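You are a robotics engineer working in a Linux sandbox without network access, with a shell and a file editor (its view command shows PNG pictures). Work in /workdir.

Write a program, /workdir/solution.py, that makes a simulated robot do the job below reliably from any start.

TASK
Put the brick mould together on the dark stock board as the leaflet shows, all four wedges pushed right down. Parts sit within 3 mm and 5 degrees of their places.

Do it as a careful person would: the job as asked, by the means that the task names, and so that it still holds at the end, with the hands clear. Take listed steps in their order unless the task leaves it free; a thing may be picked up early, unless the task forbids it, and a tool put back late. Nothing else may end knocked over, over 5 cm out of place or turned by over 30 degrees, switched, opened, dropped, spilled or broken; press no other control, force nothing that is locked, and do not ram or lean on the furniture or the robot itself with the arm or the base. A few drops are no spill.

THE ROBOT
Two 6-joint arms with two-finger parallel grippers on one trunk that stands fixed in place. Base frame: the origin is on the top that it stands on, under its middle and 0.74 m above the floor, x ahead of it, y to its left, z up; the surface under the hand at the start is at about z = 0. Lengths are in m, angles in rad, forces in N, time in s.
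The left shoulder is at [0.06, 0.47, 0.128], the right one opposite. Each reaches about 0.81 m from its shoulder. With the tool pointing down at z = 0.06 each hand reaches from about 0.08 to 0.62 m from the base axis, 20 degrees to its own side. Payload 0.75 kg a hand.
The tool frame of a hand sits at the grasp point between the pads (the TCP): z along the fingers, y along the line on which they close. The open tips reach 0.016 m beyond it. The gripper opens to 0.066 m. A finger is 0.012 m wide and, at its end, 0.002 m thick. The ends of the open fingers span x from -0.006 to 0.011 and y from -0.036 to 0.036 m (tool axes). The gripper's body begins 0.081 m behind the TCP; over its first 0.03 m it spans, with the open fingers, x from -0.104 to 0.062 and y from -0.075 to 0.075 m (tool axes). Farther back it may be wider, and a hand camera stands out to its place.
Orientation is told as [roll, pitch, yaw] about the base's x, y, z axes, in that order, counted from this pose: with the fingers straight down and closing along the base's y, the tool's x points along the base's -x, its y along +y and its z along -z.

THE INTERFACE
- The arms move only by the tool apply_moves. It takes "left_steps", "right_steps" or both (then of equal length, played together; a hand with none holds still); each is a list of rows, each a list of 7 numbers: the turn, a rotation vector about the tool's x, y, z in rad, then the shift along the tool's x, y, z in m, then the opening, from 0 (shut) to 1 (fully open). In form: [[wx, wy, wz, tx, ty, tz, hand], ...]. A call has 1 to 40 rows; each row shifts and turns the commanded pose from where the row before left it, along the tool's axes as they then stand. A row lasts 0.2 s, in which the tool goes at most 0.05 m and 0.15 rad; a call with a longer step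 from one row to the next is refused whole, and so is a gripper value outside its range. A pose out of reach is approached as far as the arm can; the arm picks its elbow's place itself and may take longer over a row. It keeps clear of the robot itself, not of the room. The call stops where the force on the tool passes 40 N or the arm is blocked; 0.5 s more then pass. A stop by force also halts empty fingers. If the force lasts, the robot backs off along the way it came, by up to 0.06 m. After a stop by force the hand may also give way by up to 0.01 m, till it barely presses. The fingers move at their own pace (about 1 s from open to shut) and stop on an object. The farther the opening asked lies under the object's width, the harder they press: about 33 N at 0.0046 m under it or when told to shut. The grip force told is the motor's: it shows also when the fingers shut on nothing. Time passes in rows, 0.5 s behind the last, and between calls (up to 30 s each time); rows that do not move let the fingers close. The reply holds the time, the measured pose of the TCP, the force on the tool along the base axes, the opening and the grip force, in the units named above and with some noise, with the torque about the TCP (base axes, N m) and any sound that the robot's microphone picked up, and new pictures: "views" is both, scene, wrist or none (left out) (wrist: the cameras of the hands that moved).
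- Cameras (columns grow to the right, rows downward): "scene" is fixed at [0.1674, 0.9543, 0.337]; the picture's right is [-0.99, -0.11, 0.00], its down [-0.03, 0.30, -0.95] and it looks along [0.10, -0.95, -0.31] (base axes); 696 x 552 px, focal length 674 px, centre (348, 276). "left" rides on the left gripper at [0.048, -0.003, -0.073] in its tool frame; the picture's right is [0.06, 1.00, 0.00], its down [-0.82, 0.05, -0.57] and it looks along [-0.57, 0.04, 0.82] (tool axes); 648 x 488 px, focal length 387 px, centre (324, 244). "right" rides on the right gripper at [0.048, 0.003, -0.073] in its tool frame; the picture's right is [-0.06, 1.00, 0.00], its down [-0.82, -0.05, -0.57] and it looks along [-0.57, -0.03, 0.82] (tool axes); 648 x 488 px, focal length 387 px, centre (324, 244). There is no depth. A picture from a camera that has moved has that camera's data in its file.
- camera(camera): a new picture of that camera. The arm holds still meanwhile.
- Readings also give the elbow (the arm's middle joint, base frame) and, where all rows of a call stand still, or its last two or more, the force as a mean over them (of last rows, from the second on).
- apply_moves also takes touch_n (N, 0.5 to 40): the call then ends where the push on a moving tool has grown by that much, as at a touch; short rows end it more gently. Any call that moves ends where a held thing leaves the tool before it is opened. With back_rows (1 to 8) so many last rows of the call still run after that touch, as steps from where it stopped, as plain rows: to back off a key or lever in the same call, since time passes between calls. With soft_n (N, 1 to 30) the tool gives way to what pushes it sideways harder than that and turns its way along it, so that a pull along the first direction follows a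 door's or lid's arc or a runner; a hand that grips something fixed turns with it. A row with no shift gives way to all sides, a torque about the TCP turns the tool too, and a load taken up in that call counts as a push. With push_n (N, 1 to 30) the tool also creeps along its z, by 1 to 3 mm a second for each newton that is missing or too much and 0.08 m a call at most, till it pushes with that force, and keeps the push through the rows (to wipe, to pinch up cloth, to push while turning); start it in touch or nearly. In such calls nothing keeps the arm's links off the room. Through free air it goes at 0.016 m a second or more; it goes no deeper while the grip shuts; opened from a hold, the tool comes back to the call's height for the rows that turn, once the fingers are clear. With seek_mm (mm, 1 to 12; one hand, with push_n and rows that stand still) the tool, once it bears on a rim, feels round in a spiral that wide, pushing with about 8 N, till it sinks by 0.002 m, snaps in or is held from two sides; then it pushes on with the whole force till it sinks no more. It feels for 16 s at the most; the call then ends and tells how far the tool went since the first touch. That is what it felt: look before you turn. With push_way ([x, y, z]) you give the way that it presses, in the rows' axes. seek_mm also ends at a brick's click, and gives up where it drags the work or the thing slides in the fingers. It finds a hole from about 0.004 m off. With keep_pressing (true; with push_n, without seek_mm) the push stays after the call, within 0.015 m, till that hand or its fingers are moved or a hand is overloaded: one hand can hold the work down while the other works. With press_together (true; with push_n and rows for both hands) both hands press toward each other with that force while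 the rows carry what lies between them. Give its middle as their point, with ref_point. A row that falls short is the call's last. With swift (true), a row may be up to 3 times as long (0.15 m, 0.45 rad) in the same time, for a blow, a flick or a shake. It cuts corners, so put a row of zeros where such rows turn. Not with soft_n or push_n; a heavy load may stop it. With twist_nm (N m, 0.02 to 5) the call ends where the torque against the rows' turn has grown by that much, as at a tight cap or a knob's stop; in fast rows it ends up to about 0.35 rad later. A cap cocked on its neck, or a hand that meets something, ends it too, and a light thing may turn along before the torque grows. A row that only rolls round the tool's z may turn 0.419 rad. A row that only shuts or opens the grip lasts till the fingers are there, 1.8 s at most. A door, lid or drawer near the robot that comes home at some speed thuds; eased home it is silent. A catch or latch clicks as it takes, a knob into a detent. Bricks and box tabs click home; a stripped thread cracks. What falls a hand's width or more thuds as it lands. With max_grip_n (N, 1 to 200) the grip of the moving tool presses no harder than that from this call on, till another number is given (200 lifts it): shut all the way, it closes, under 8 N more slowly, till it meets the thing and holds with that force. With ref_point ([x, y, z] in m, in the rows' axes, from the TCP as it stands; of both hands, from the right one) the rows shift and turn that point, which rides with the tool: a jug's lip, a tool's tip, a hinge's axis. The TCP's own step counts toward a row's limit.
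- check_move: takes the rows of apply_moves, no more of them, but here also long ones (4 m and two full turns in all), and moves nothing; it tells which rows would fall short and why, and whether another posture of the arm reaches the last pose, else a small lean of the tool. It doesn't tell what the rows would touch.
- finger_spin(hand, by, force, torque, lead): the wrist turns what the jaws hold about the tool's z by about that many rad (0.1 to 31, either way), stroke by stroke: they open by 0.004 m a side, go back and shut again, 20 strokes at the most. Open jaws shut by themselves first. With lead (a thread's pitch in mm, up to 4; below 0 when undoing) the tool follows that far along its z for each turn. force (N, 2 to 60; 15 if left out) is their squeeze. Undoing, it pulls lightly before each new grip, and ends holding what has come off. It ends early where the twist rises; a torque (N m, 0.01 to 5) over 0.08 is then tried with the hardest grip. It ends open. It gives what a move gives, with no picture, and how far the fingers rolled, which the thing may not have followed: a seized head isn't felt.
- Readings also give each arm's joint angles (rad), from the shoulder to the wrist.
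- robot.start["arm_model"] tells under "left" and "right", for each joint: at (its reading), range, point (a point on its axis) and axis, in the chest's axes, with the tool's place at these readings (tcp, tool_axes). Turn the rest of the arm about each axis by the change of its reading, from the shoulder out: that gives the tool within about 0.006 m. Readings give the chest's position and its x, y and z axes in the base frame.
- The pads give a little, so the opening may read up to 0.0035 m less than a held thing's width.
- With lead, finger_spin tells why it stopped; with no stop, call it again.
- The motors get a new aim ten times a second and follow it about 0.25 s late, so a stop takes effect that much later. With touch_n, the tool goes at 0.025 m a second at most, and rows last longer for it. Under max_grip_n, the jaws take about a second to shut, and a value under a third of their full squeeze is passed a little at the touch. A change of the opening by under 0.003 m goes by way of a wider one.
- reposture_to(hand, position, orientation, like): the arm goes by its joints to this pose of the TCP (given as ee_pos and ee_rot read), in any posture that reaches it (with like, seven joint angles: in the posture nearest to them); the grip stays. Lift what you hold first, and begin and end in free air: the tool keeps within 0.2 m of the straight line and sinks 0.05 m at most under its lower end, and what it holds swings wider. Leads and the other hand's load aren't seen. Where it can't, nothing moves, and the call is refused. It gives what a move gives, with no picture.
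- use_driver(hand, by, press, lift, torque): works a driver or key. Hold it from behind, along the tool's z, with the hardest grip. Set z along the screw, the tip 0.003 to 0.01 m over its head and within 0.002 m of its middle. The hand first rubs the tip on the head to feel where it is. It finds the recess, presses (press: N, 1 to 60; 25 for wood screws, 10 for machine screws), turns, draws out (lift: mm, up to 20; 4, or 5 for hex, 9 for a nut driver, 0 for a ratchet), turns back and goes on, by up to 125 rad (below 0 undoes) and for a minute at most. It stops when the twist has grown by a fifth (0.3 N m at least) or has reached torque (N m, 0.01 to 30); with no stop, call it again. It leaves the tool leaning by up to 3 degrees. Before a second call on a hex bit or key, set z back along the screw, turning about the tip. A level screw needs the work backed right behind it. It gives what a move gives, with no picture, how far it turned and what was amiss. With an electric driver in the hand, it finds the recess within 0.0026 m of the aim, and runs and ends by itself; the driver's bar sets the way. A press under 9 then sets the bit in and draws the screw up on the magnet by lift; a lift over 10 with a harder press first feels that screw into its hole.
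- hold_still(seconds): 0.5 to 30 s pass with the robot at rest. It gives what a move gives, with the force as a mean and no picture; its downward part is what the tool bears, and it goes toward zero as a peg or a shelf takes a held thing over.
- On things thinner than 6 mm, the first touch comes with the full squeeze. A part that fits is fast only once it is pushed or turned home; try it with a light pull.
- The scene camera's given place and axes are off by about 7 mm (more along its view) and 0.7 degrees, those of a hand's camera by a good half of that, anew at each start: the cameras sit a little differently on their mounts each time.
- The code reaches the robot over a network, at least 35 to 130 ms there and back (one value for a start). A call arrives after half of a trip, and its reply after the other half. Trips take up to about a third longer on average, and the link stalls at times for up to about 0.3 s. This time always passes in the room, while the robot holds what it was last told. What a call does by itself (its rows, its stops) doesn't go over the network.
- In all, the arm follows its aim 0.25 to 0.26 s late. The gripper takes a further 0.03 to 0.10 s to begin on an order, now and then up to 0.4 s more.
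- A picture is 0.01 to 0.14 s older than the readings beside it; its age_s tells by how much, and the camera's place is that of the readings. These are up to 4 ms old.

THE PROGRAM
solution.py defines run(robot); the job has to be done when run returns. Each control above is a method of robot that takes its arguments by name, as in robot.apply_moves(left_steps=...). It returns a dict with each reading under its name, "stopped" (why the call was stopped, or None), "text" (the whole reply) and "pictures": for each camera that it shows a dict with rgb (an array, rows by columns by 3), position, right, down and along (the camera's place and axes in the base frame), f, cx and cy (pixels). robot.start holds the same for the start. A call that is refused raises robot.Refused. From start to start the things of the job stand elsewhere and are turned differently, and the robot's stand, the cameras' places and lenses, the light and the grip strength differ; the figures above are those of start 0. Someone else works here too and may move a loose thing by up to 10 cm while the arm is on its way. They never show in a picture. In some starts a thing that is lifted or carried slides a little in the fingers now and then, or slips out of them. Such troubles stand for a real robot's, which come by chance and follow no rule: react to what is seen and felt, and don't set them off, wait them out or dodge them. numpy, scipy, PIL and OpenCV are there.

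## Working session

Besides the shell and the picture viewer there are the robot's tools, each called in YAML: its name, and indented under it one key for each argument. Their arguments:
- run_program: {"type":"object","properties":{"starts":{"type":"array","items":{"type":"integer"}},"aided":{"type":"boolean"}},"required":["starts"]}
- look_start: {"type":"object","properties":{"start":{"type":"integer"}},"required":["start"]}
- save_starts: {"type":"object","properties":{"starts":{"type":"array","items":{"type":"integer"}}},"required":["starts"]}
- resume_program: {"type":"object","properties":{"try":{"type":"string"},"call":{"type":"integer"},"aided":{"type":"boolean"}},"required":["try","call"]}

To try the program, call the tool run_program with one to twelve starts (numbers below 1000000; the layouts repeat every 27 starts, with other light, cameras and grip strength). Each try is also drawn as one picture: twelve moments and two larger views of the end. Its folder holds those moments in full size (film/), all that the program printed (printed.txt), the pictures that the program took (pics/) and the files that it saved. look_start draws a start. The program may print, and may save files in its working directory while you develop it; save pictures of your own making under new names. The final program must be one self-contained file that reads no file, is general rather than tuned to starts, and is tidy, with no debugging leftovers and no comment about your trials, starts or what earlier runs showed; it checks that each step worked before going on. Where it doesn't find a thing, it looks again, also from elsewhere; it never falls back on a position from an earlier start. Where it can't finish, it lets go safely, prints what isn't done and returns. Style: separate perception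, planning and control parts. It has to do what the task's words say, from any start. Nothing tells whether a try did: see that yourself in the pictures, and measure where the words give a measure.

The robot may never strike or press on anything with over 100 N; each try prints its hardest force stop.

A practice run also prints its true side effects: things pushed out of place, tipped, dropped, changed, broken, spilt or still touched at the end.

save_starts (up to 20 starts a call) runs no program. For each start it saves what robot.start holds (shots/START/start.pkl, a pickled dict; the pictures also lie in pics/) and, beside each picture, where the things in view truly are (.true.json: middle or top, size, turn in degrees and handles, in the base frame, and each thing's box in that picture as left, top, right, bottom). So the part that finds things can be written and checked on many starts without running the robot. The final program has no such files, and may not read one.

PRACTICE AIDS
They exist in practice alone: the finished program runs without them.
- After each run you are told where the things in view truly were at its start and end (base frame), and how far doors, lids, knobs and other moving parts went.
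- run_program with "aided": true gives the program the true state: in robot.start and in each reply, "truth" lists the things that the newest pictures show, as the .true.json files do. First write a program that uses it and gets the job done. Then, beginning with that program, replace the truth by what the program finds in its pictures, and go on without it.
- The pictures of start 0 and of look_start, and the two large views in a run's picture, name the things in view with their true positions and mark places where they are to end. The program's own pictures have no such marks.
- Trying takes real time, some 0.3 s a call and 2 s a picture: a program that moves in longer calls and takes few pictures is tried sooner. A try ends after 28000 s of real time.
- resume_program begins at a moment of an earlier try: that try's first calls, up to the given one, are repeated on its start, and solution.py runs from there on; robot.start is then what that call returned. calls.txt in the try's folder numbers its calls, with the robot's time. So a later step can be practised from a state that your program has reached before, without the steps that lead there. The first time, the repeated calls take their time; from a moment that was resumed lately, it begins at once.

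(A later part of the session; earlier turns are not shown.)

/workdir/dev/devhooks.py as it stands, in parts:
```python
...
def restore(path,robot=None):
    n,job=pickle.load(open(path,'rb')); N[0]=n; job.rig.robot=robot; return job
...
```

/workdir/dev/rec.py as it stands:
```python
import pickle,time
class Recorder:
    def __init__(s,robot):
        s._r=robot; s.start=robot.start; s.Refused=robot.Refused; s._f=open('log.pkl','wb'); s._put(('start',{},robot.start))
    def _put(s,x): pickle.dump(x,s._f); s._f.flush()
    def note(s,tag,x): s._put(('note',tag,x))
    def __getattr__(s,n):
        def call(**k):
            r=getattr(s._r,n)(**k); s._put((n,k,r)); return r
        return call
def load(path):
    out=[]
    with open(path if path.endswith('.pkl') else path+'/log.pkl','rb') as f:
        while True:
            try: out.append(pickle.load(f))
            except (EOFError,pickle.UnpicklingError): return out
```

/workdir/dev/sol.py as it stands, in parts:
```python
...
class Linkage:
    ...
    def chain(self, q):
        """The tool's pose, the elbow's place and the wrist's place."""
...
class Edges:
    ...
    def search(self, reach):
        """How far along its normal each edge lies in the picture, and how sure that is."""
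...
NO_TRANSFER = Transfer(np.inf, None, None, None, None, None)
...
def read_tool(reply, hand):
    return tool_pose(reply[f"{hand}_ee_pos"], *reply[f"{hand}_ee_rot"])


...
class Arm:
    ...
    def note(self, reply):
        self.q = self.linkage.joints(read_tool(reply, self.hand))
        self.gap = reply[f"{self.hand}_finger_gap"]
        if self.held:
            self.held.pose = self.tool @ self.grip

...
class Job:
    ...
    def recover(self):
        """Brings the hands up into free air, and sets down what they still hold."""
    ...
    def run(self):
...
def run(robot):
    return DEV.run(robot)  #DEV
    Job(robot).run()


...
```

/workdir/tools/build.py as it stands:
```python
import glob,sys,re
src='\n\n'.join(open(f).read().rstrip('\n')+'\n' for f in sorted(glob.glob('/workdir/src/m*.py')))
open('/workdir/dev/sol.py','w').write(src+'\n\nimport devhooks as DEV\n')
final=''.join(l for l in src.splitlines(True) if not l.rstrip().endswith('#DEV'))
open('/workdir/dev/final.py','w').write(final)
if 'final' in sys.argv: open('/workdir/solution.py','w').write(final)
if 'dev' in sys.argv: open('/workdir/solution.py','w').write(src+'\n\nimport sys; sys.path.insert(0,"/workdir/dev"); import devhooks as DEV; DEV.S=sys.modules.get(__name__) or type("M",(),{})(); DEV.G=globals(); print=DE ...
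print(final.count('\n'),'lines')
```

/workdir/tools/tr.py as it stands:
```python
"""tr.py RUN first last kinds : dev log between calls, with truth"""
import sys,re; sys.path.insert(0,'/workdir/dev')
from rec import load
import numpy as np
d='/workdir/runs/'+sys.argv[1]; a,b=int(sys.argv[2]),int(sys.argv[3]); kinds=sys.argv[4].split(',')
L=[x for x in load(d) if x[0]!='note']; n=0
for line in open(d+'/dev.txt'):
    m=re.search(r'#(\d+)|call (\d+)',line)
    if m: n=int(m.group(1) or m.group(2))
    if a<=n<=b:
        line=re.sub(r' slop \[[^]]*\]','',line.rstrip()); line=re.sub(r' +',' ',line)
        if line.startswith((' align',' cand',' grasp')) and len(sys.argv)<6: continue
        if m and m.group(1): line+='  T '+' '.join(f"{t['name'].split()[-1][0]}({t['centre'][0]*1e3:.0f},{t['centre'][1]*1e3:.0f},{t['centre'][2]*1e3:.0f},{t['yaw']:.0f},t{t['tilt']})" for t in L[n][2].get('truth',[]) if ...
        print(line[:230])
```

```bash
cd /workdir && cat > dev/resume.py <<'E'
job=restore('023_start75/ck214.pkl'); job.scene.lost=[]
for arm in job.arms:
    arm.note(robot.start)
    if arm.held: arm.aim=read_tool(robot.start,arm.hand); arm.bias[:]=0
job.stale=True; job.transfer=NO_TRANSFER
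job.recover(); job.run()
E
python3 tools/build.py dev
```

```text
1929 lines
```

resume_program:
  try: "023_start75"
  call: 220
  aided: true

```text
start 75: the program ran to its end; ended at 1145 s after 158 calls; force stops 0; side effects: none; picture: runs/025_start75/film.png
truly, at the start (base frame, m): frog block middle [0.119, -0.143, 0.01], turned -143.0 degrees; mould side middle [0.366, 0.094, 0.041], turned 3.0 degrees; mould end middle [0.207, 0.166, 0.041], turned -97.0 degrees; steel yoke middle [0.235, 0.336, 0.022], turned -157.0 degrees; wedge middle [0.325, 0.164, 0.031], turned 113.0 degrees; wedge middle [0.353, 0.256, 0.031], turned -121.0 degrees; mould side middle [0.354, -0.358, 0.041], turned -179.0 degrees; mould end middle [0.216, -0.433, 0.041], turned -119.0 degrees; steel yoke middle [0.315, -0.621, 0.022], turned 67.0 degrees; wedge middle [0.532, -0.403, 0.031], turned -102.0 degrees; wedge middle [0.545, -0.447, 0.031], turned -52.0 degrees; wedge holder middle [0.46, -0.455, 0.024], turned -90.0 degrees; wedge holder middle [0.46, 0.195, 0.024], turned -90.0 degrees; leaflet middle [0.678, -0.174, 0.133], turned -86.0 degrees
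truly, at the end (base frame, m): frog block middle [0.38, -0.13, 0.042], turned -90.0 degrees; mould side middle [0.317, -0.13, 0.061], turned 90.0 degrees; mould end middle [0.381, -0.007, 0.061], turned -90.0 degrees; steel yoke middle [0.382, 0.028, 0.089], turned 90.0 degrees; wedge middle [0.302, 0.028, 0.092], turned 180.0 degrees; wedge middle [0.461, 0.027, 0.092], turned -90.0 degrees; mould side middle [0.444, -0.13, 0.061], turned -90.0 degrees; mould end middle [0.379, -0.252, 0.061], turned -90.0 degrees; steel yoke middle [0.38, -0.288, 0.089], turned 90.0 degrees; wedge middle [0.301, -0.288, 0.092], turned -90.0 degrees; wedge middle [0.459, -0.287, 0.092], turned 0.0 degrees; wedge holder middle [0.46, -0.455, 0.024], turned -90.0 degrees
Done: the mould is together. [372]
```

```bash
cd /workdir && export OMP_NUM_THREADS=1 OPENBLAS_NUM_THREADS=1 && mv dev/resume.py out/resume_example.py && sed -E 's/ slop \[[^]]*\]//; s/ +/ /g' runs/025_start75/dev.txt | head -24 | cut -c1-170; cat tools/stats.py; grep -c . runs/023_start*/dev.txt
```

```text
 dropped? yoke 0.87 [0.371 0.025 0.091]
survey 698 call 226 cpu 37 {} leaflet [array([ 0.675, -0.17 ])] board [ 0.373 -0.128]
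 holder(0.453,-0.453,0.024) holder(0.453,0.197,0.024) wedge(0.525,-0.401,0.031) wedge(0.346,0.258,0.031) wedge(0.318,0.166,0.031) wedge(0.537,-0.445,0.031) yoke(0.371,0.0
yoke left from [0.371 0.025 0.091] to ('yoke', 0) lean 20 cost 2.5 t 698 call 226 cpu 41
 sight #228 0.94 moved [ 0.9 -0.1 -3.9 -3.9 -27.2 1.6]
 sight #230 0.99 moved [-0.1 0.3 1.4 6.7 9.6 -2.2]
 grasp miss [ 0.1 -1.5 1.3 4.2 1.2 0.2]
 held #236 0.96 moved [-1.1 0.7 0.3 5.8 16.6 0.9] grip [ -0.1 -0. 0.2 6.4 -10.3 3.3]
 lookout [ 0.874 -0.103 1.452 0.066 1.325 -0.25 ]
 held #239 0.96/0.87 moved [-0.1 -0.3 1.8 7.1 -2.1 -0.2] grip [-0.6 -0. 0.1 5.4 -0.3 1.4]
 held #241 0.95/0.89 moved [-0. 0.1 -0.3 -2.8 -0.9 -0.2] grip [ 0.3 0. -0.1 -3.1 0.9 -0.9]
 align 0 miss 2.3 dz 0.8
 align 1 miss 1.3 dz 1.6
 align 2 miss 1.7 dz -0.7
 align 3 miss 1.4 dz -0.8
 lower -4 at -0.8 miss 1.3 [-0.8 -5.9 12.9]
 placed #250 0.96/0.90 moved [-0.5 0.9 -0.3 1.2 -4.8 -3.3]
wedge right from [ 0.525 -0.401 0.031] to ('wedge', 3) lean 0 cost 0.8 t 788 call 250 cpu 60
 sight #253 0.88 moved [ 0.4 -0.6 -0. -0.1 0. -18.1]
 sight #255 0.93 moved [ 0.3 -0.1 -0. -0.1 -0. 1.9]
 grasp miss [-0.7 0.1 -0.6 2.6 1.7 -1.1]
 held #261 0.93 moved [-0.2 -0.6 0.5 -6. 3.1 5.8] grip [-0.5 -0.1 0.2 2. -3.6 5.6]
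 lookout [-1.396 0.489 0.598 0.093 1.578 -0.238]
 held #264 0.83/0.72 moved [ -0.1 -0.2 -4.4 4.3 -13.8 -10.5] grip [ 0. 0.1 -2.7 -5.8 -2. -10.7]
import re,glob,sys,collections
C=collections.defaultdict(list)
for d in sorted(sum((glob.glob(f'/workdir/runs/{p}_*') for p in sys.argv[1:]),[])):
    txt=open(d+'/dev.txt').read()
    for blk in re.split(r'\n(?=(?:frog|side|end|yoke|wedge) (?:left|right) from)',txt)[1:]:
        kind=blk.split()[0]; n=blk.count('align 0')
        if "to ('" in blk.split('\n')[0]:
            C[kind].append((d.split('start')[1],n,blk.count('wiggled'),'Setback' in blk))
for k,v in C.items():
    print(k,len(v),'retries',[(s,n) for s,n,w,b in v if n>1],'wiggled',sum(w>0 for s,n,w,b in v),'setbacks',[s for s,n,w,b in v if b])
runs/023_start32/dev.txt:210
runs/023_start34/dev.txt:183
runs/023_start47/dev.txt:191
runs/023_start56/dev.txt:197
runs/023_start57/dev.txt:200
runs/023_start75/dev.txt:180
```

```bash
cd /workdir && export OMP_NUM_THREADS=1 OPENBLAS_NUM_THREADS=1 && python3 tools/tr.py 023_start32 180 200 yoke | cut -c1-200; echo; python3 tools/tr.py 023_start75 8 22 frog | cut -c1-200
```

```text
 held #181 0.96/0.85 moved [ 2.9 2.2 0.9 -6.4 -5.8 2.9] grip [-0.3 -0.1 0.6 1.5 -5.4 -0.2]  T y(325,-190,141,-91,t1)
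 held #183 0.82/0.88 moved [0.2 0.2 0.2 3. 0.5 1.1] grip [ 0. 0. -0. -3.6 1.1 2.1]  T y(329,-187,106,-91,t1)
 lower -4 at 4.7 miss 3.7 [-0.6 -1.7 15.6]
 wiggled at 0.2 miss 1.5 [ -6.7 -11.1 -1.6]
 placed #191 0.94/0.90 moved [-0. -0.1 0.1 2.2 -3. -2.4]  T y(330,-187,89,-90,t0)
yoke left from [0.218 0.421 0.021] to ('yoke', 0) lean 20 cost 2.2 t 515 call 191 cpu 106
 sight #194 0.98 moved [ 2.4 0.4 -0. 0. -0.1 10.9]  T y(330,-187,89,-90,t0)
 sight #196 0.00 moved [0. 0. 0. 0. 0. 0.]  T y(330,-187,89,-90,t0)
Setback: something has been moved
yoke left from [0.281 0.411 0.021] to ('yoke', 0) lean 10 cost 1.4 t 531 call 197 cpu 108
 sight #199 0.96 moved [-1.6 -1.2 -0. 0. 0.1 8.7]  T y(330,-187,89,-90,t0)

survey 30 call 8 cpu 42 {} leaflet [array([ 0.675, -0.171])] board [ 0.373 -0.128]
 side(0.347,-0.356,0.041) end(0.200,0.168,0.041) end(0.209,-0.431,0.041) holder(0.454,-0.453,0.024) holder(0.453,0.197,0.024) yoke(0.228,0.338,0.021) yoke(0.308,-0.619,0.021) frog(0.112,-0.141,0.010) 
frog right from [ 0.112 -0.141 0.01 ] to ('frog', 0) lean 0 cost 1.0 t 30 call 8 cpu 44
 sight #10 0.95 moved [-0.5 0.2 0. -0.1 0. -0.1]  T 
 sight #12 0.00 moved [0. 0. 0. 0. 0. 0.]  T 
Setback: something has been moved
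survey 105 call 22 cpu 72 {} leaflet [array([ 0.674, -0.171])] board [ 0.373 -0.128]
 side(0.347,-0.356,0.041) end(0.200,0.168,0.041) end(0.209,-0.431,0.041) holder(0.453,-0.453,0.024) holder(0.453,0.197,0.024) yoke(0.228,0.338,0.021) yoke(0.308,-0.620,0.021) wedge(0.526,-0.402,0.031)
frog right from [ 0.135 -0.206 0.01 ] to ('frog', 0) lean 0 cost 1.0 t 105 call 22 cpu 75
```

run_program:
  starts: [81,91,92,95,96,97,98,100,105,89]
  aided: true

```text
start 81: the program ran to its end; ended at 959 s after 327 calls; force stops 0; side effects: none; picture: runs/026_start81/film.png
truly, at the start (base frame, m): frog block middle [0.162, -0.053, 0.01], turned -122.0 degrees; mould side middle [0.401, 0.188, 0.041], turned 2.0 degrees; mould end middle [0.218, 0.269, 0.041], turned -64.0 degrees; steel yoke middle [0.313, 0.415, 0.022], turned 20.0 degrees; wedge middle [0.414, 0.438, 0.031], turned -81.0 degrees; wedge middle [0.569, 0.248, 0.031], turned -145.0 degrees; mould side middle [0.406, -0.266, 0.041], turned 175.0 degrees; mould end middle [0.196, -0.21, 0.041], turned -97.0 degrees; steel yoke middle [0.249, -0.453, 0.022], turned -148.0 degrees; wedge middle [0.556, -0.346, 0.037], turned -105.0 degrees; wedge middle [0.395, -0.366, 0.031], turned -114.0 degrees; wedge holder middle [0.549, -0.373, 0.024], turned -105.0 degrees; leaflet middle [0.703, 0.0, 0.133], turned -91.0 degrees; wedge holder middle [0.46, 0.295, 0.024], turned -90.0 degrees
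truly, at the end (base frame, m): frog block middle [0.38, -0.03, 0.042], turned -90.0 degrees; mould side middle [0.316, -0.03, 0.061], turned 90.0 degrees; mould end middle [0.38, 0.093, 0.061], turned -90.0 degrees; steel yoke middle [0.38, 0.128, 0.089], turned -90.0 degrees; wedge middle [0.301, 0.128, 0.092], turned 179.0 degrees; wedge middle [0.458, 0.128, 0.092], turned 180.0 degrees; mould side middle [0.443, -0.03, 0.061], turned -90.0 degrees; mould end middle [0.38, -0.152, 0.061], turned -90.0 degrees; steel yoke middle [0.382, -0.187, 0.089], turned 90.0 degrees; wedge middle [0.461, -0.187, 0.092], turned -90.0 degrees; wedge middle [0.302, -0.187, 0.092], turned -90.0 degrees; wedge holder middle [0.46, 0.295, 0.024], turned -90.0 degrees; wedge holder middle [0.548, -0.374, 0.024], turned -105.0 degrees
Setback: stopped in row 9 (left hand): the held thing left the tool; the commanded pose is now the measured one [40]
Done: the mould is together. [327]

start 91: the program ran to its end; ended at 936 s after 350 calls; force stops 0; side effects: none; picture: runs/026_start91/film.png
truly, at the start (base frame, m): frog block middle [0.159, 0.092, 0.01], turned -43.0 degrees; mould side middle [0.358, 0.31, 0.041], turned 0.0 degrees; mould end middle [0.243, 0.36, 0.041], turned -105.0 degrees; steel yoke middle [0.345, 0.229, 0.022], turned -61.0 degrees; wedge middle [0.566, 0.364, 0.031], turned 145.0 degrees; wedge middle [0.522, 0.409, 0.031], turned -111.0 degrees; mould side middle [0.418, -0.164, 0.041], turned 177.0 degrees; mould end middle [0.197, -0.232, 0.041], turned -92.0 degrees; steel yoke middle [0.293, -0.322, 0.022], turned 62.0 degrees; wedge middle [0.606, -0.223, 0.031], turned 129.0 degrees; wedge middle [0.477, -0.396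, 0.031], turned -162.0 degrees; wedge holder middle [0.46, -0.255, 0.024], turned -90.0 degrees; wedge holder middle [0.46, 0.395, 0.024], turned -90.0 degrees; leaflet middle [0.672, 0.083, 0.133], turned -93.0 degrees
truly, at the end (base frame, m): frog block middle [0.38, 0.069, 0.042], turned 90.0 degrees; mould side middle [0.443, 0.07, 0.061], turned -90.0 degrees; mould end middle [0.38, 0.192, 0.061], turned -90.0 degrees; steel yoke middle [0.381, 0.227, 0.089], turned -90.0 degrees; wedge middle [0.301, 0.226, 0.092], turned 90.0 degrees; wedge middle [0.46, 0.227, 0.092], turned -90.0 degrees; mould side middle [0.316, 0.069, 0.061], turned 90.0 degrees; mould end middle [0.38, -0.053, 0.061], turned -90.0 degrees; steel yoke middle [0.38, -0.088, 0.089], turned 91.0 degrees; wedge middle [0.46, -0.087, 0.092], turned -179.0 degrees; wedge middle [0.301, -0.089, 0.092], turned -89.0 degrees; wedge holder middle [0.46, 0.395, 0.024], turned -90.0 degrees; wedge holder middle [0.46, -0.255, 0.024], turned -90.0 degrees
Done: the mould is together. [350]

start 92: the program ran to its end; ended at 908 s after 334 calls; force stops 0; side effects: none; picture: runs/026_start92/film.png
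truly, at the start (base frame, m): frog block middle [0.116, 0.16, 0.01], turned 53.0 degrees; mould side middle [0.325, 0.349, 0.041], turned -6.0 degrees; mould end middle [0.276, 0.412, 0.041], turned -98.0 degrees; steel yoke middle [0.261, 0.501, 0.022], turned 120.0 degrees; wedge middle [0.392, 0.413, 0.031], turned -91.0 degrees; wedge middle [0.549, 0.321, 0.031], turned -141.0 degrees; mould side middle [0.352, -0.129, 0.041], turned -180.0 degrees; mould end middle [0.267, -0.19, 0.041], turned -90.0 degrees; steel yoke middle [0.248, -0.305, 0.022], turned 161.0 degrees; wedge middle [0.381, -0.254, 0.031], turned 118.0 degrees; wedge middle [0.432, -0.351, 0.031], turned -38.0 degrees; wedge holder middle [0.46, 0.445, 0.024], turned -90.0 degrees; wedge holder middle [0.46, -0.205, 0.024], turned -90.0 degrees; leaflet middle [0.692, 0.17, 0.133], turned -92.0 degrees
truly, at the end (base frame, m): mould side middle [0.444, 0.12, 0.061], turned -90.0 degrees; mould end middle [0.381, 0.243, 0.061], turned -90.0 degrees; steel yoke middle [0.381, 0.279, 0.089], turned 90.0 degrees; wedge middle [0.301, 0.279, 0.092], turned -91.0 degrees; wedge middle [0.46, 0.278, 0.092], turned -180.0 degrees; mould side middle [0.317, 0.121, 0.061], turned 90.0 degrees; mould end middle [0.381, -0.003, 0.061], turned -90.0 degrees; steel yoke middle [0.382, -0.038, 0.089], turned -90.0 degrees; wedge middle [0.461, -0.037, 0.092], turned 90.0 degrees; wedge middle [0.302, -0.037, 0.092], turned 0.0 degrees; wedge holder middle [0.46, 0.445, 0.024], turned -90.0 degrees; wedge holder middle [0.46, -0.205, 0.024], turned -90.0 degrees
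Done: the mould is together. [334]

start 95: the program ran to its end; ended at 917 s after 330 calls; force stops 0; side effects: none; picture: runs/026_start95/film.png
truly, at the start (base frame, m): frog block middle [0.492, -0.043, 0.01], turned -110.0 degrees; mould side middle [0.357, 0.212, 0.041], turned 2.0 degrees; mould end middle [0.174, 0.278, 0.041], turned -119.0 degrees; wedge middle [0.449, 0.353, 0.036], turned 158.0 degrees; wedge middle [0.269, 0.321, 0.031], turned -31.0 degrees; mould side middle [0.357, -0.268, 0.041], turned 177.0 degrees; mould end middle [0.137, -0.191, 0.041], turned -87.0 degrees; steel yoke middle [0.56, -0.452, 0.022], turned 166.0 degrees; wedge middle [0.244, -0.368, 0.031], turned 117.0 degrees; wedge middle [0.544, -0.319, 0.031], turned -165.0 degrees; wedge holder middle [0.41, -0.355, 0.024], turned -90.0 degrees; wedge holder middle [0.434, 0.298, 0.024], turned -108.0 degrees; leaflet middle [0.666, -0.03, 0.133], turned -90.0 degrees
truly, at the end (base frame, m): frog block middle [0.33, -0.029, 0.042], turned -90.0 degrees; mould side middle [0.267, -0.03, 0.061], turned 90.0 degrees; mould end middle [0.33, 0.093, 0.061], turned -90.0 degrees; steel yoke middle [0.331, 0.128, 0.089], turned 90.0 degrees; wedge middle [0.41, 0.128, 0.092], turned 91.0 degrees; wedge middle [0.251, 0.128, 0.092], turned -91.0 degrees; mould side middle [0.393, -0.03, 0.061], turned -90.0 degrees; mould end middle [0.331, -0.153, 0.061], turned -90.0 degrees; steel yoke middle [0.331, -0.187, 0.089], turned -90.0 degrees; wedge middle [0.251, -0.188, 0.092], turned 180.0 degrees; wedge middle [0.41, -0.187, 0.092], turned 180.0 degrees; wedge holder middle [0.41, -0.355, 0.024], turned -90.0 degrees; wedge holder middle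 [0.434, 0.298, 0.024], turned -108.0 degrees
Setback: stopped in row 8 (right hand): the held thing left the tool; the commanded pose is now the measured one [178]
Done: the mould is together. [330]

start 96: the program ran to its end; ended at 863 s after 308 calls; force stops 0; side effects: none; picture: runs/026_start96/film.png
truly, at the start (base frame, m): frog block middle [0.218, 0.003, 0.01], turned -89.0 degrees; mould side middle [0.377, 0.243, 0.041], turned 3.0 degrees; mould end middle [0.219, 0.319, 0.041], turned -119.0 degrees; steel yoke middle [0.089, 0.189, 0.022], turned -12.0 degrees; wedge middle [0.344, 0.351, 0.031], turned 21.0 degrees; wedge middle [0.331, 0.295, 0.031], turned 16.0 degrees; mould side middle [0.272, -0.202, 0.041], turned 171.0 degrees; mould end middle [0.237, -0.288, 0.041], turned -91.0 degrees; steel yoke middle [0.36, -0.422, 0.022], turned 177.0 degrees; wedge middle [0.404, -0.267, 0.031], turned 160.0 degrees; wedge middle [0.517, -0.384, 0.031], turned -170.0 degrees; wedge holder middle [0.46, -0.305, 0.024], turned -90.0 degrees; leaflet middle [0.655, -0.097, 0.133], turned -93.0 degrees; wedge holder middle [0.46, 0.345, 0.024], turned -90.0 degrees
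truly, at the end (base frame, m): mould side middle [0.443, 0.019, 0.061], turned -90.0 degrees; mould end middle [0.38, 0.142, 0.061], turned -90.0 degrees; steel yoke middle [0.38, 0.178, 0.089], turned -90.0 degrees; wedge middle [0.301, 0.177, 0.092], turned 0.0 degrees; mould side middle [0.316, 0.019, 0.061], turned 90.0 degrees; mould end middle [0.38, -0.103, 0.061], turned -90.0 degrees; steel yoke middle [0.381, -0.139, 0.089], turned -90.0 degrees; wedge middle [0.461, -0.138, 0.092], turned 180.0 degrees; wedge middle [0.301, -0.138, 0.092], turned -90.0 degrees; wedge holder middle [0.46, 0.345, 0.024], turned -90.0 degrees; wedge holder middle [0.46, -0.305, 0.024], turned -90.0 degrees
Done: the mould is together. [308]

start 97: the program ran to its end; ended at 1069 s after 379 calls; force stops 0; side effects: none; picture: runs/026_start97/film.png
truly, at the start (base frame, m): frog block middle [0.178, -0.157, 0.01], turned 92.0 degrees; mould side middle [0.405, 0.103, 0.041], turned -1.0 degrees; mould end middle [0.274, 0.187, 0.041], turned -82.0 degrees; steel yoke middle [0.174, 0.304, 0.022], turned 101.0 degrees; wedge middle [0.514, 0.155, 0.031], turned 175.0 degrees; wedge middle [0.54, -0.033, 0.031], turned -95.0 degrees; mould side middle [0.376, -0.376, 0.041], turned -178.0 degrees; mould end middle [0.274, -0.475, 0.041], turned -82.0 degrees; steel yoke middle [0.466, -0.254, 0.022], turned -32.0 degrees; wedge middle [0.543, -0.427, 0.031], turned -108.0 degrees; wedge middle [0.559, -0.482, 0.031], turned -5.0 degrees; wedge holder middle [0.46, -0.455, 0.024], turned -90.0 degrees; wedge holder middle [0.46, 0.195, 0.024], turned -90.0 degrees; leaflet middle [0.692, -0.18, 0.133], turned -94.0 degrees
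truly, at the end (base frame, m): frog block middle [0.38, -0.129, 0.042], turned 90.0 degrees; mould side middle [0.316, -0.13, 0.061], turned 90.0 degrees; mould end middle [0.379, -0.008, 0.061], turned -90.0 degrees; steel yoke middle [0.381, 0.028, 0.089], turned -90.0 degrees; wedge middle [0.461, 0.027, 0.092], turned -180.0 degrees; wedge middle [0.301, -0.289, 0.092], turned -90.0 degrees; mould side middle [0.444, -0.13, 0.061], turned -90.0 degrees; mould end middle [0.381, -0.253, 0.061], turned -89.0 degrees; steel yoke middle [0.38, -0.288, 0.089], turned 91.0 degrees; wedge middle [0.301, 0.029, 0.092], turned -90.0 degrees; wedge middle [0.459, -0.287, 0.092], turned 0.0 degrees; wedge holder middle [0.46, -0.455, 0.024], turned -90.0 degrees; wedge holder middle [0.46, 0.195, 0.024], turned -90.0 degrees
Done: the mould is together. [379]

start 98: the program ran to its end; ended at 869 s after 312 calls; force stops 0; side effects: none; picture: runs/026_start98/film.png
truly, at the start (base frame, m): frog block middle [0.171, -0.1, 0.01], turned -111.0 degrees; mould side middle [0.368, 0.193, 0.041], turned -5.0 degrees; mould end middle [0.231, 0.275, 0.041], turned -67.0 degrees; steel yoke middle [0.246, 0.363, 0.022], turned 110.0 degrees; wedge middle [0.325, 0.447, 0.031], turned -62.0 degrees; wedge middle [0.379, 0.31, 0.031], turned -122.0 degrees; mould side middle [0.392, -0.264, 0.041], turned -179.0 degrees; mould end middle [0.256, -0.305, 0.041], turned -85.0 degrees; steel yoke middle [0.429, -0.48, 0.022], turned 65.0 degrees; wedge middle [0.519, -0.357, 0.031], turned 40.0 degrees; wedge middle [0.372, -0.367, 0.031], turned -63.0 degrees; wedge holder middle [0.46, -0.355, 0.024], turned -90.0 degrees; wedge holder middle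 [0.46, 0.295, 0.024], turned -90.0 degrees; leaflet middle [0.694, -0.119, 0.133], turned -90.0 degrees
truly, at the end (base frame, m): frog block middle [0.38, -0.029, 0.042], turned -90.0 degrees; mould side middle [0.316, -0.029, 0.061], turned 90.0 degrees; mould end middle [0.38, 0.093, 0.061], turned -91.0 degrees; steel yoke middle [0.38, 0.128, 0.089], turned -91.0 degrees; wedge middle [0.301, 0.128, 0.092], turned -91.0 degrees; wedge middle [0.46, 0.127, 0.092], turned 180.0 degrees; mould side middle [0.443, -0.03, 0.061], turned -90.0 degrees; mould end middle [0.38, -0.153, 0.061], turned -91.0 degrees; steel yoke middle [0.381, -0.187, 0.089], turned 90.0 degrees; wedge middle [0.461, -0.187, 0.092], turned 90.0 degrees; wedge middle [0.301, -0.187, 0.092], turned 0.0 degrees; wedge holder middle [0.46, -0.355, 0.024], turned -90.0 degrees; wedge holder middle [0.46, 0.295, 0.024], turned -90.0 degrees
Done: the mould is together. [312]

start 100: the program ran to its end; ended at 935 s after 334 calls; force stops 0; side effects: none; picture: runs/026_start100/film.png
truly, at the start (base frame, m): frog block middle [0.166, 0.123, 0.01], turned -95.0 degrees; mould side middle [0.405, 0.29, 0.041], turned 1.0 degrees; mould end middle [0.189, 0.234, 0.041], turned -88.0 degrees; steel yoke middle [0.601, 0.419, 0.022], turned 4.0 degrees; wedge middle [0.525, 0.436, 0.031], turned -163.0 degrees; wedge middle [0.336, 0.336, 0.031], turned -60.0 degrees; mould side middle [0.421, -0.152, 0.041], turned -179.0 degrees; mould end middle [0.153, -0.195, 0.041], turned -65.0 degrees; steel yoke middle [0.266, -0.309, 0.022], turned -94.0 degrees; wedge middle [0.449, -0.36, 0.031], turned -39.0 degrees; wedge middle [0.394, -0.372, 0.031], turned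 9.0 degrees; wedge holder middle [0.46, -0.255, 0.024], turned -90.0 degrees; wedge holder middle [0.46, 0.395, 0.024], turned -90.0 degrees; leaflet middle [0.709, 0.07, 0.133], turned -90.0 degrees
truly, at the end (base frame, m): mould side middle [0.444, 0.07, 0.061], turned -90.0 degrees; steel yoke middle [0.38, 0.229, 0.089], turned 90.0 degrees; wedge middle [0.46, 0.229, 0.092], turned -180.0 degrees; wedge middle [0.301, 0.228, 0.092], turned -90.0 degrees; mould side middle [0.316, 0.071, 0.061], turned 90.0 degrees; mould end middle [0.38, -0.052, 0.061], turned -90.0 degrees; steel yoke middle [0.381, -0.088, 0.089], turned -90.0 degrees; wedge middle [0.301, -0.088, 0.092], turned 0.0 degrees; wedge middle [0.46, -0.087, 0.092], turned 0.0 degrees; wedge holder middle [0.46, 0.395, 0.024], turned -90.0 degrees; wedge holder middle [0.46, -0.255, 0.024], turned -90.0 degrees
Done: the mould is together. [334]

start 105: the program ran to its end; ended at 934 s after 343 calls; force stops 0; side effects: none; picture: runs/026_start105/film.png
truly, at the start (base frame, m): frog block middle [0.219, -0.064, 0.01], turned -109.0 degrees; mould side middle [0.376, 0.253, 0.041], turned 5.0 degrees; mould end middle [0.241, 0.314, 0.041], turned -104.0 degrees; steel yoke middle [0.313, 0.496, 0.022], turned -33.0 degrees; wedge middle [0.529, 0.398, 0.031], turned 70.0 degrees; wedge middle [0.448, 0.328, 0.036], turned 9.0 degrees; mould side middle [0.367, -0.208, 0.041], turned -176.0 degrees; mould end middle [0.264, -0.283, 0.041], turned -79.0 degrees; steel yoke middle [0.233, -0.335, 0.022], turned -88.0 degrees; wedge middle [0.394, -0.259, 0.031], turned 17.0 degrees; wedge middle [0.596, -0.288, 0.031], turned 178.0 degrees; wedge holder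 middle [0.46, -0.305, 0.024], turned -90.0 degrees; wedge holder middle [0.477, 0.343, 0.024], turned -87.0 degrees; leaflet middle [0.686, 0.071, 0.133], turned -86.0 degrees
truly, at the end (base frame, m): frog block middle [0.381, 0.02, 0.042], turned -90.0 degrees; mould side middle [0.444, 0.021, 0.061], turned -90.0 degrees; mould end middle [0.381, 0.143, 0.061], turned -90.0 degrees; steel yoke middle [0.381, 0.178, 0.089], turned -90.0 degrees; wedge middle [0.461, 0.178, 0.092], turned 90.0 degrees; wedge middle [0.301, 0.178, 0.092], turned 0.0 degrees; mould side middle [0.317, 0.02, 0.061], turned 90.0 degrees; mould end middle [0.381, -0.103, 0.061], turned -90.0 degrees; steel yoke middle [0.382, -0.137, 0.089], turned 91.0 degrees; wedge middle [0.302, -0.138, 0.092], turned 1.0 degrees; wedge middle [0.462, -0.136, 0.092], turned -179.0 degrees; wedge holder middle [0.477, 0.343, 0.024], turned -87.0 degrees; wedge holder middle [0.46, -0.305, 0.024], turned -90.0 degrees
Setback: stopped in row 8 (right hand): the held thing left the tool; the commanded pose is now the measured one [129]
Done: the mould is together. [343]

start 89: the program ran to its end; ended at 955 s after 336 calls; force stops 0; side effects: none; picture: runs/026_start89/film.png
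truly, at the start (base frame, m): frog block middle [0.149, -0.081, 0.01], turned 105.0 degrees; mould side middle [0.4, 0.262, 0.041], turned -2.0 degrees; mould end middle [0.255, 0.33, 0.041], turned -101.0 degrees; steel yoke middle [0.3, 0.421, 0.022], turned 60.0 degrees; wedge middle [0.642, 0.283, 0.031], turned 136.0 degrees; wedge middle [0.478, 0.217, 0.031], turned 23.0 degrees; mould side middle [0.399, -0.208, 0.041], turned -179.0 degrees; mould end middle [0.297, -0.259, 0.041], turned -77.0 degrees; steel yoke middle [0.246, -0.338, 0.022], turned -79.0 degrees; wedge middle [0.616, -0.259, 0.031], turned 11.0 degrees; wedge middle [0.343, -0.403, 0.031], turned 166.0 degrees; wedge holder middle [0.46, -0.305, 0.024], turned -90.0 degrees; wedge holder middle [0.46, 0.345, 0.024], turned -90.0 degrees; leaflet middle [0.694, 0.002, 0.133], turned -92.0 degrees
truly, at the end (base frame, m): frog block middle [0.38, 0.02, 0.042], turned 90.0 degrees; mould side middle [0.443, 0.02, 0.061], turned -90.0 degrees; mould end middle [0.38, 0.143, 0.061], turned -90.0 degrees; steel yoke middle [0.382, 0.178, 0.089], turned -90.0 degrees; wedge middle [0.462, 0.177, 0.092], turned 90.0 degrees; wedge middle [0.302, 0.177, 0.092], turned 0.0 degrees; mould side middle [0.317, 0.02, 0.061], turned 90.0 degrees; mould end middle [0.379, -0.103, 0.061], turned -90.0 degrees; steel yoke middle [0.381, -0.138, 0.089], turned 91.0 degrees; wedge middle [0.301, -0.139, 0.092], turned -180.0 degrees; wedge holder middle [0.46, 0.345, 0.024], turned -90.0 degrees; wedge holder middle [0.46, -0.305, 0.024], turned -90.0 degrees
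Setback: stopped in row 8 (left hand): the held thing left the tool; the commanded pose is now the measured one [66]
Done: the mould is together. [336]
```

```bash
cd /workdir && export OMP_NUM_THREADS=1 OPENBLAS_NUM_THREADS=1 && python3 tools/stats.py 026 && cat > tools/slim.py <<'E'
"""cache logs without pictures"""
import sys,glob,os,pickle; sys.path.insert(0,'/workdir/dev')
from rec import load
def slim(d):
    p=d+'/slim.pkl'
    if not os.path.exists(p):
        L=[(n,k,{a:b for a,b in r.items() if a!='pictures'}) for n,k,r in load(d) if n!='note']; pickle.dump(L,open(p,'wb'))
    return pickle.load(open(p,'rb'))
def runs(*pre): return sorted(sum((glob.glob(f'/workdir/runs/{p}_*') for p in pre),[]))
E
cat > tools/offs.py <<'E'
import sys,re,numpy as np; sys.path.insert(0,'/workdir/tools')
from slim import *
D={'block':[(0,0)],'side':[(63.5,0),(-63.5,0)],'end':[(0,123),(0,-123)],'yoke':[(0,158.5),(0,-158.5)],'wedge':[(79.5*x,158.5*y) for y in(1,-1) for x in(1,-1)]}
Z={'block':42,'side':61,'end':61,'yoke':89,'wedge':92}
for d in runs(*sys.argv[1:]):
    L=slim(d); b=np.array(re.findall(r'board \[([^]]*)\]',open(d+'/dev.txt').read())[-1].split(),float)*1e3
    b=np.array([min((330,380),key=lambda v:abs(v-b[0])),min(range(-230,230,50),key=lambda v:abs(v-b[1]))])
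    hist={}
    for i,(n,k,r) in enumerate(L):
        for t in r.get('truth',[]) or []:
            kind=t['name'].split()[-1]; c=np.array(t['centre'])*1e3
            for j,p in enumerate(D.get(kind,[])):
                o=c[:2]-b-p
                if np.linalg.norm(o)<8 and abs(c[2]-Z[kind])<1.5:
                    h=hist.setdefault((kind,j),[]); v=(round(o[0],1),round(o[1],1),int((t['yaw']+45)%90-45))
                    if not h or h[-1]!=v: h.append(v)
    f=lambda v:f'{v[0]:g},{v[1]:g}'+(f'/{v[2]}' if v[2] else '')
    print(d.split('/')[-1][4:],'|',' '.join(f(hist[k][-1]) for k in [('side',0),('side',1)] if k in hist),'| Y',' ; '.join('>'.join(map(f,[hist[k][0],hist[k][-1]])) for k in [('yoke',0),('yoke',1)] if k in hist),'| W',' '.join(f(hist[k][-1]) for k in [('wedge',j) for j in range(4)] if k in hist),'| max',max(np.hypot(*h[-1][:2]) for h in hist.values()).round(1))
E
python3 tools/offs.py 023 026
```

```text
frog 10 retries [('105', 2)] wiggled 1 setbacks []
side 22 retries [] wiggled 1 setbacks ['81', '89']
end 21 retries [] wiggled 0 setbacks ['105']
yoke 21 retries [('105', 2)] wiggled 8 setbacks ['95']
wedge 40 retries [] wiggled 0 setbacks []
start32 | 0.5,0 -0.5,1 | Y -1,-0.5/-1>-1,-0.5 ; 0,1.5>1,1.5 | W -0.5,-1.5 0.5,-0.5 0.5,1.5/-1 1.5,1.5 | max 2.1
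start34 | -0.5,0 -0.5,0 | Y 0,-0.5>0,-0.5 ; -2,0.5>-1,0.5 | W -0.5,0.5 0.5,-0.5 -1.5,0.5 -0.5,0.5 | max 1.6
start47 | -0.5,0 0.5,0 | Y -1,-0.5>1,-0.5 ; -1,-0.5>1,0.5 | W 1.5,-1.5 1.5,-0.5 0.5,1.5/-1 0.5,0.5 | max 2.1
start56 | -0.5,-1 0.5,-1 | Y -2,-0.5>-1,-1.5 ; 1,-0.5>2,0.5 | W -1.5,-1.5 -0.5,-1.5 1.5,0.5 1.5,-0.5 | max 2.1
start57 | 0.5,-1 0.5,0 | Y -1,-0.5>0,-0.5/-1 ; 0,0.5/-1>-1,-0.5 | W -0.5,-1.5 0.5,0.5/-1 -0.5,-0.5 -0.5,0.5 | max 1.6
start75 | 0.5,0 -0.5,0 | Y -2,0.5>-2,0.5 | W  | max 2.1
start100 | 0.5,0 -0.5,1 | Y 0,0.5>0,0.5 ; 0,0.5>1,0.5 | W 0.5,0.5 0.5,-0.5 0.5,1.5 0.5,0.5 | max 1.6
start105 | 0.5,1 0.5,0 | Y 0,-0.5>1,-0.5 ; 2,1.5>2,1.5/1 | W 1.5,-0.5 0.5,-0.5 2.5,2.5/1 1.5,0.5/1 | max 3.5
start81 | -0.5,0 -0.5,0 | Y -1,-0.5>0,-0.5 ; 1,0.5>2,1.5 | W -1.5,-0.5 0.5,-0.5/-1 1.5,1.5 1.5,1.5 | max 2.5
start89 | -0.5,0 0.5,0 | Y 1,-0.5>2,-0.5 ; 0,0.5>1,0.5/1 | W 2.5,-1.5 1.5,-1.5 0.5,1.5/1 0.5,-0.5 | max 2.9
start91 | -0.5,0 -0.5,-1 | Y 0,-1.5>1,-1.5 ; 0,0.5>0,0.5/1 | W 0.5,-1.5 0.5,-2.5 0.5,1.5/1 0.5,-0.5/1 | max 2.5
start92 | 0.5,0 0.5,1 | Y 0,-0.5>1,0.5 ; -1,0.5/-1>2,0.5 | W 0.5,-0.5 0.5,0.5/-1 1.5,1.5 1.5,1.5 | max 2.1
start95 | -0.5,0 0.5,0 | Y -1,0.5>1,-0.5 ; 0,0.5>1,1.5 | W 0.5,-0.5/1 0.5,-0.5/-1 0.5,1.5 0.5,0.5 | max 1.8
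start96 | -0.5,-1 -0.5,-1 | Y 0,-0.5>0,-0.5 ; 0,-0.5>1,-0.5 | W 0.5,-1.5 0.5,-1.5 1.5,0.5 0.5,0.5 | max 1.6
start97 | 0.5,0 -0.5,0 | Y 0,-0.5>1,-0.5 ; -2,0.5>0,0.5/1 | W 1.5,-1.5 0.5,0.5 -0.5,1.5 0.5,-0.5 | max 2.1
start98 | -0.5,0 -0.5,1 | Y 0,-0.5/-1>0,-0.5/-1 ; 1,0.5/-1>1,1.5 | W 0.5,-1.5 0.5,-0.5/-1 1.5,1.5 0.5,1.5 | max 2.1
```

```bash
cd /workdir && export OMP_NUM_THREADS=1 OPENBLAS_NUM_THREADS=1 && python3 - <<'E'
import sys,re,numpy as np; sys.path.insert(0,'/workdir/tools')
from slim import *
for d,c,hand in (('026_start81',40,'left'),('026_start95',178,'right'),('026_start105',129,'right'),('026_start89',66,'left')):
    L=slim('/workdir/runs/'+d); p=np.array(L[c][2][hand+'_ee_pos']); print(d,'rise',p[2]-L[c-1][2][hand+'_ee_pos'][2],'rot',L[c][2][hand+'_ee_rot'],L[c][2]['text'][-200:].replace('\n',' ') if 0 else '',re.findall(r'sound[^\n]*',L[c][2]['text']))
    last=None
    for i in range(c-8,c+16):
        for t in L[i][2].get('truth',[]) or []:
            if np.linalg.norm(np.array(t['centre'][:2])-p[:2])<0.05:
                v=(t['name'],t['centre'],t['yaw'],t['tilt'])
                if v!=last: print('  ',i,v)
                last=v
E
python3 -c "
import json;print(json.load(open('/workdir/shots/0/pics/000_scene.true.json'))[:2] if __import__('os').path.exists('/workdir/shots/0/pics/000_scene.true.json') else __import__('os').listdir('/workdir/shots/0'))"
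```

```text
026_start81 rise 0.07209999999999998 rot [-0.032, 0.115, 0.005]  []
   32 ('mould side', [0.401, 0.188, 0.041], 2.0, 0)
   40 ('mould side', [0.403, 0.187, 0.041], 2.0, 0)
026_start95 rise 0.0706 rot [0.016, 0.398, -1.814]  []
   170 ('steel yoke', [0.56, -0.452, 0.022], 166.0, 0)
   178 ('steel yoke', [0.561, -0.453, 0.022], 165.0, 0)
026_start105 rise 0.061700000000000005 rot [-0.031, 0.149, -2.979]  []
   121 ('mould end', [0.264, -0.283, 0.041], -79.0, 0)
   129 ('mould end', [0.265, -0.283, 0.041], -79.0, 0)
026_start89 rise 0.06380000000000001 rot [0.032, -0.555, -0.067]  []
   58 ('mould side', [0.4, 0.262, 0.041], -2.0, 0)
   65 ('mould side', [0.401, 0.262, 0.041], -2.0, 0)
   66 ('mould side', [0.4, 0.263, 0.041], -2.0, 0)Traceback (most recent call last):
  File "<string>", line 2, in <module>
    import json;print(json.load(open('/workdir/shots/0/pics/000_scene.true.json'))[:2] if __import__('os').path.exists('/workdir/shots/0/pics/000_scene.true.json') else __import__('os').listdir('/workdir/shots/0'))
                      ~~~~~~~~~~~~~~~~~~~~~~~~~~~~~~~~~~~~~~~~~~~~~~~~~~~~~~~~~~~~^^^^
KeyError: slice(None, 2, None)
```

```bash
cd /workdir && python3 -c "
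import json;d=json.load(open('/workdir/shots/0/pics/000_scene.true.json'));print(d.keys())
for k,v in d.items():
    print(k, str(v)[:900])
import itertools
T=[v for v in d.values() if isinstance(v,list)][0]
print(set(itertools.chain(*[t.keys() for t in T])))
for t in T: print(t['name'],t.get('size'))
"; ls start0 start0/pics; ls -d pics/* | head
```

```text
dict_keys(['time_s', 'things'])
time_s 0.0
things [{'name': 'frog block', 'centre': [0.162, -0.053, 0.01], 'size': [0.16, 0.052, 0.02], 'yaw': -122.0, 'tilt': 0, 'foot_top_z': [0.0, 0.02], 'box': [374, 268, 458, 306]}, {'name': 'mould side', 'centre': [0.401, 0.188, 0.041], 'size': [0.35, 0.018, 0.082], 'yaw': 2.0, 'tilt': 0, 'foot_top_z': [0.0, 0.082], 'box': [81, 279, 364, 351]}, {'name': 'mould end', 'centre': [0.218, 0.269, 0.041], 'size': [0.016, 0.12, 0.082], 'yaw': -64.0, 'tilt': 0, 'foot_top_z': [0.0, 0.082], 'box': [309, 304, 417, 391]}, {'name': 'steel yoke', 'centre': [0.313, 0.415, 0.022], 'size': [0.023, 0.183, 0.043], 'yaw': 20.0, 'tilt': 0, 'foot_top_z': [0.0, 0.043], 'box': [228, 369, 274, 507]}, {'name': 'wedge', 'centre': [0.414, 0.438, 0.031], 'size': [0.02, 0.02, 0.062], 'yaw': -81.0, 'tilt': 0, 'foot_top_z': [0.0, 0.062], 'box': [114, 387, 144, 454]}, {'name': 'wedge', 'centre': [0.569, 0.248, 0.031], 'size': [0.02,
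{'foot_top_z', 'box', 'yaw', 'centre', 'name', 'tilt', 'size'}
frog block [0.16, 0.052, 0.02]
mould side [0.35, 0.018, 0.082]
mould end [0.016, 0.12, 0.082]
steel yoke [0.023, 0.183, 0.043]
wedge [0.02, 0.02, 0.062]
wedge [0.02, 0.02, 0.062]
mould side [0.35, 0.018, 0.082]
mould end [0.016, 0.12, 0.082]
steel yoke [0.023, 0.183, 0.043]
wedge [0.02, 0.02, 0.062]
wedge [0.02, 0.02, 0.062]
wedge holder [0.099, 0.044, 0.048]
wedge holder [0.099, 0.044, 0.048]
leaflet [0.42, 0.193, 0.265]
start0:
pics

start0/pics:
000_left.json
000_left.png
000_right.json
000_right.png
000_scene.json
000_scene.pngls: cannot access 'pics/*': No such file or directory
```

View /workdir/start0/pics/000_scene.png

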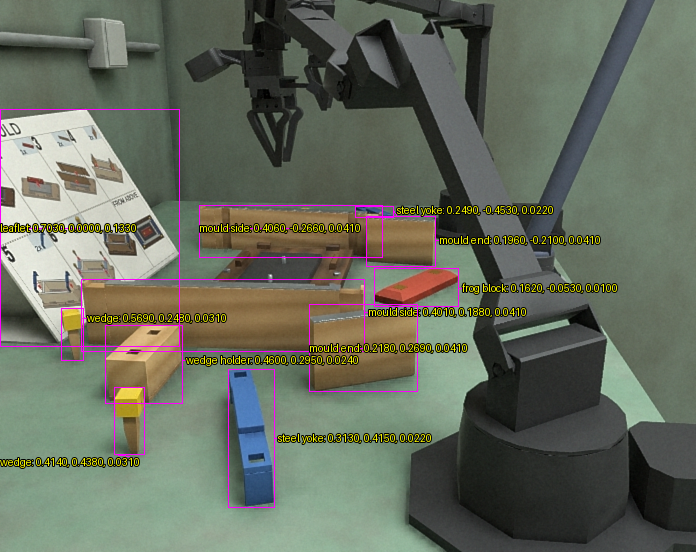

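```bash
cd /workdir && export OMP_NUM_THREADS=1 OPENBLAS_NUM_THREADS=1 && cat > tools/drift.py <<'E'
import sys,re,numpy as np; sys.path.insert(0,'/workdir/tools')
from slim import *
kind=sys.argv[1]; rows=[]
for d in runs(*sys.argv[2:]):
    L=slim(d); txt=open(d+'/dev.txt').read()
    b=np.array(re.findall(r'board \[([^]]*)\]',txt)[-1].split(),float)*1e3
    b=np.array([min((330,380),key=lambda v:abs(v-b[0])),min(range(-230,230,50),key=lambda v:abs(v-b[1]))])
    for blk in re.split(r'\n(?=(?:frog|side|end|yoke|wedge) (?:left|right) from)',txt)[1:]:
        h=blk.split('\n')[0]
        if not h.startswith(kind) or "to ('" not in h or 'placed #' not in blk or 'wiggled' in blk: continue
        hand=h.split()[1]; j=int(re.search(r"', (\d)\)",h).group(1)); p=int(re.search(r'placed #(\d+)',blk).group(1))
        place=b+(np.array([(79.5*x,158*y) for y in(1,-1) for x in(1,-1)][j]) if kind=='wedge' else np.array((0,158*(1-2*j))))
        al=max(i for i in range(p-14,p) if len(L[i][1].get(hand+'_steps',[]))==22)
        P=np.array([L[i][2][hand+'_ee_pos'] for i in range(al,p-1)])*1e3
        rad=place-np.array([60,470 if hand=='left' else -470]); rad/=np.linalg.norm(rad); R=np.array([rad,[-rad[1],rad[0]]])
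        tr=[]
        for i in range(al,p+1):
            for t in L[i][2].get('truth',[]) or []:
                if t['name'].endswith(kind) and np.linalg.norm(np.array(t['centre'][:2])*1e3-place)<8: tr.append(np.array(t['centre'][:2])*1e3-place)
        if not tr: continue
        D=(P[:,:2]-P[0,:2])@R.T; lean=int(re.search(r'lean (\d+)',h).group(1))
        F=np.array(L[p-4][2][hand+'_ft_force'])
        rows.append(np.r_[D[-5],D[-4],D[-3],D[-2],D[-1],R@tr[0],R@tr[-1],F[2],lean])
        if len(rows)<14: print(d[-8:],hand[0],j,'lean',lean,'rad',D[:,0].round(1),'tan',D[:,1].round(1),'dz',(P[-5:,2]-P[-2,2]).round(1),'T',(R@tr[0]).round(1),(R@tr[-1]).round(1),'F',F)
rows=np.array(rows); np.set_printoptions(precision=1,suppress=True,linewidth=200); print(len(rows)); print(rows.mean(0)); print(rows.std(0))
E
python3 tools/drift.py wedge 023 026; python3 tools/drift.py yoke 023 026 | tail -3
```

```text
_start32 l 1 lean 0 rad [0.  1.3 1.3 1.5 2.3 2.3 2.3 1.8] tan [ 0.  -0.1 -0.   0.3  0.2 -0.1 -0.1 -0.2] dz [21.8  7.7 -0.1  0.  -1.5] T [-2.   0.5] [-0.2 -0.4] F [-0.3 -1.3 20.8]
_start32 r 2 lean 10 rad [ 0.  -2.4 -2.5 -2.4 -2.3 -0.8 -0.6 -0.6] tan [ 0.   0.2  0.2 -0.4 -0.1  0.6  0.6  0.4] dz [21.2  8.9  0.   0.  -0.5] T [1.6 1.2] [1.  0.5] F [-1.  -1.4 13.7]
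_start32 l 0 lean 10 rad [ 0.   1.1 -0.6 -1.1 -0.9  0.2  0.1  0.  -0.1] tan [ 0.  -0.2  0.1  0.2 -0.4  0.8  0.7  0.6  1.1] dz [23.8  9.6 -0.1  0.  -0.3] T [ 0.3 -1.1] [ 0.3 -1.1] F [ 2.6 -0.6 16. ]
_start32 r 3 lean 0 rad [0.  1.9 2.  1.9 2.1 1.4 1.6 1.5 1.6] tan [ 0.  -0.2 -0.3 -0.3 -0.4 -0.4 -0.4 -0.3 -1.3] dz [24.6 10.9  0.   0.  -0.1] T [-0.5 -1. ] [ 1.7 -0.7] F [-1.   2.5 17. ]
_start34 r 3 lean 0 rad [0.  0.5 0.4 0.7 0.5 0.9 0.9 0.9] tan [ 0.  -0.1 -0.2 -0.  -0.3 -0.6 -0.5 -1. ] dz [21.7  8.1 -0.1  0.   0. ] T [-1.8  0.1] [-1.2  0.9] F [-2.3 -1.2 22.7]
_start34 r 2 lean 10 rad [0.  0.3 0.1 0.3 0.3 1.5 1.2 1.3] tan [ 0.  -0.6 -0.8 -0.9 -0.9 -1.2 -1.1 -1. ] dz [20.6  8.7 -0.2  0.   0.2] T [-2.7  0.1] [-1.4  0.6] F [ 1.8  1.6 17. ]
_start34 l 1 lean 10 rad [ 0.   0.1  0.  -0.1 -0.4  0.4  0.6  0.4] tan [ 0.  -0.   0.  -0.8 -0.6 -0.7 -0.8 -0.6] dz [21.5  8.1  0.   0.  -0.5] T [-1.1  0. ] [0.2 0.4] F [ 1.1 -3.4 15.9]
_start34 l 0 lean 35 rad [ 0.  -2.4 -2.5 -2.4 -2.  -2.1 -2.  -2.4] tan [ 0.   0.  -0.1 -0.4 -1.6 -1.7 -1.7 -1. ] dz [22.6  9.3  0.1  0.  -0.9] T [-1.1  0.3] [-1.1  0.3] F [ 1.4 -0.6  7.3]
_start47 r 3 lean 10 rad [0.  0.9 0.8 1.1 0.6 1.2 1.2 1.2] tan [ 0.  -0.6 -0.6 -1.3  0.2 -0.2 -0.3 -0.3] dz [21.4  6.4  0.   0.   0.1] T [-0.2  0.5] [0.7 0.9] F [-1.1 -1.1 17. ]
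_start47 l 1 lean 10 rad [ 0.  -0.4 -0.5  0.1  0.1  1.6  1.7  1.5] tan [0.  0.2 0.2 0.  0.8 1.1 1.  1.2] dz [23.1 10.  -0.1  0.  -0.3] T [-1.1 -1.1] [ 1.1 -0.3] F [-3.5  0.4 21.5]
_start47 l 0 lean 20 rad [0.  0.9 0.9 0.5 0.9 2.6 2.8 2.8] tan [ 0.  -0.3 -0.1  0.8  0.8  1.4  1.3  1.4] dz [22.5  8.6  0.   0.  -0.3] T [-0.4 -0.2] [ 1.8 -0.2] F [-0.7  0.9 15.5]
_start47 r 2 lean 30 rad [0.  2.  2.  1.  1.7 2.6 2.7 2.7] tan [ 0.  -0.3 -0.2  0.4  0.3 -0.2 -0.3 -0.3] dz [20.3  6.9 -0.2  0.   0.2] T [-1.1 -0.2] [1.1 0.2] F [ 0.6 -1.9 14.3]
_start56 l 1 lean 0 rad [ 0.  -0.4 -0.4 -1.1  0.2  0.8  0.9  1. ] tan [0.  1.  1.  0.7 0.9 0.5 0.4 0.4] dz [22.5  7.8  0.   0.   0.1] T [-0.3 -2.7] [ 1.  -2.3] F [ 1.2  0.1 19.2]
60
[-0.  -0.2  0.1 -0.1  0.8 -0.2  0.8 -0.2  0.7 -0.2  0.  -0.   0.7 -0.1 16.9 11. ]
[ 1.1  0.8  1.   0.8  1.1  0.9  1.1  1.   1.4  1.1  1.3  0.9  1.   0.7  3.2 10.7]Traceback (most recent call last):
  File "/workdir/tools/drift.py", line 15, in <module>
    rad=place-np.array([60,470 if hand=='left' else -470]); rad/=np.linalg.norm(rad); R=np.array([rad,[-rad[1],rad[0]]])
                                                            ^^^^^^^^^^^^^^^^^^^^^^^^
numpy._core._exceptions._UFuncOutputCastingError: Cannot cast ufunc 'divide' output from dtype('float64') to dtype('int64') with casting rule 'same_kind'
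```

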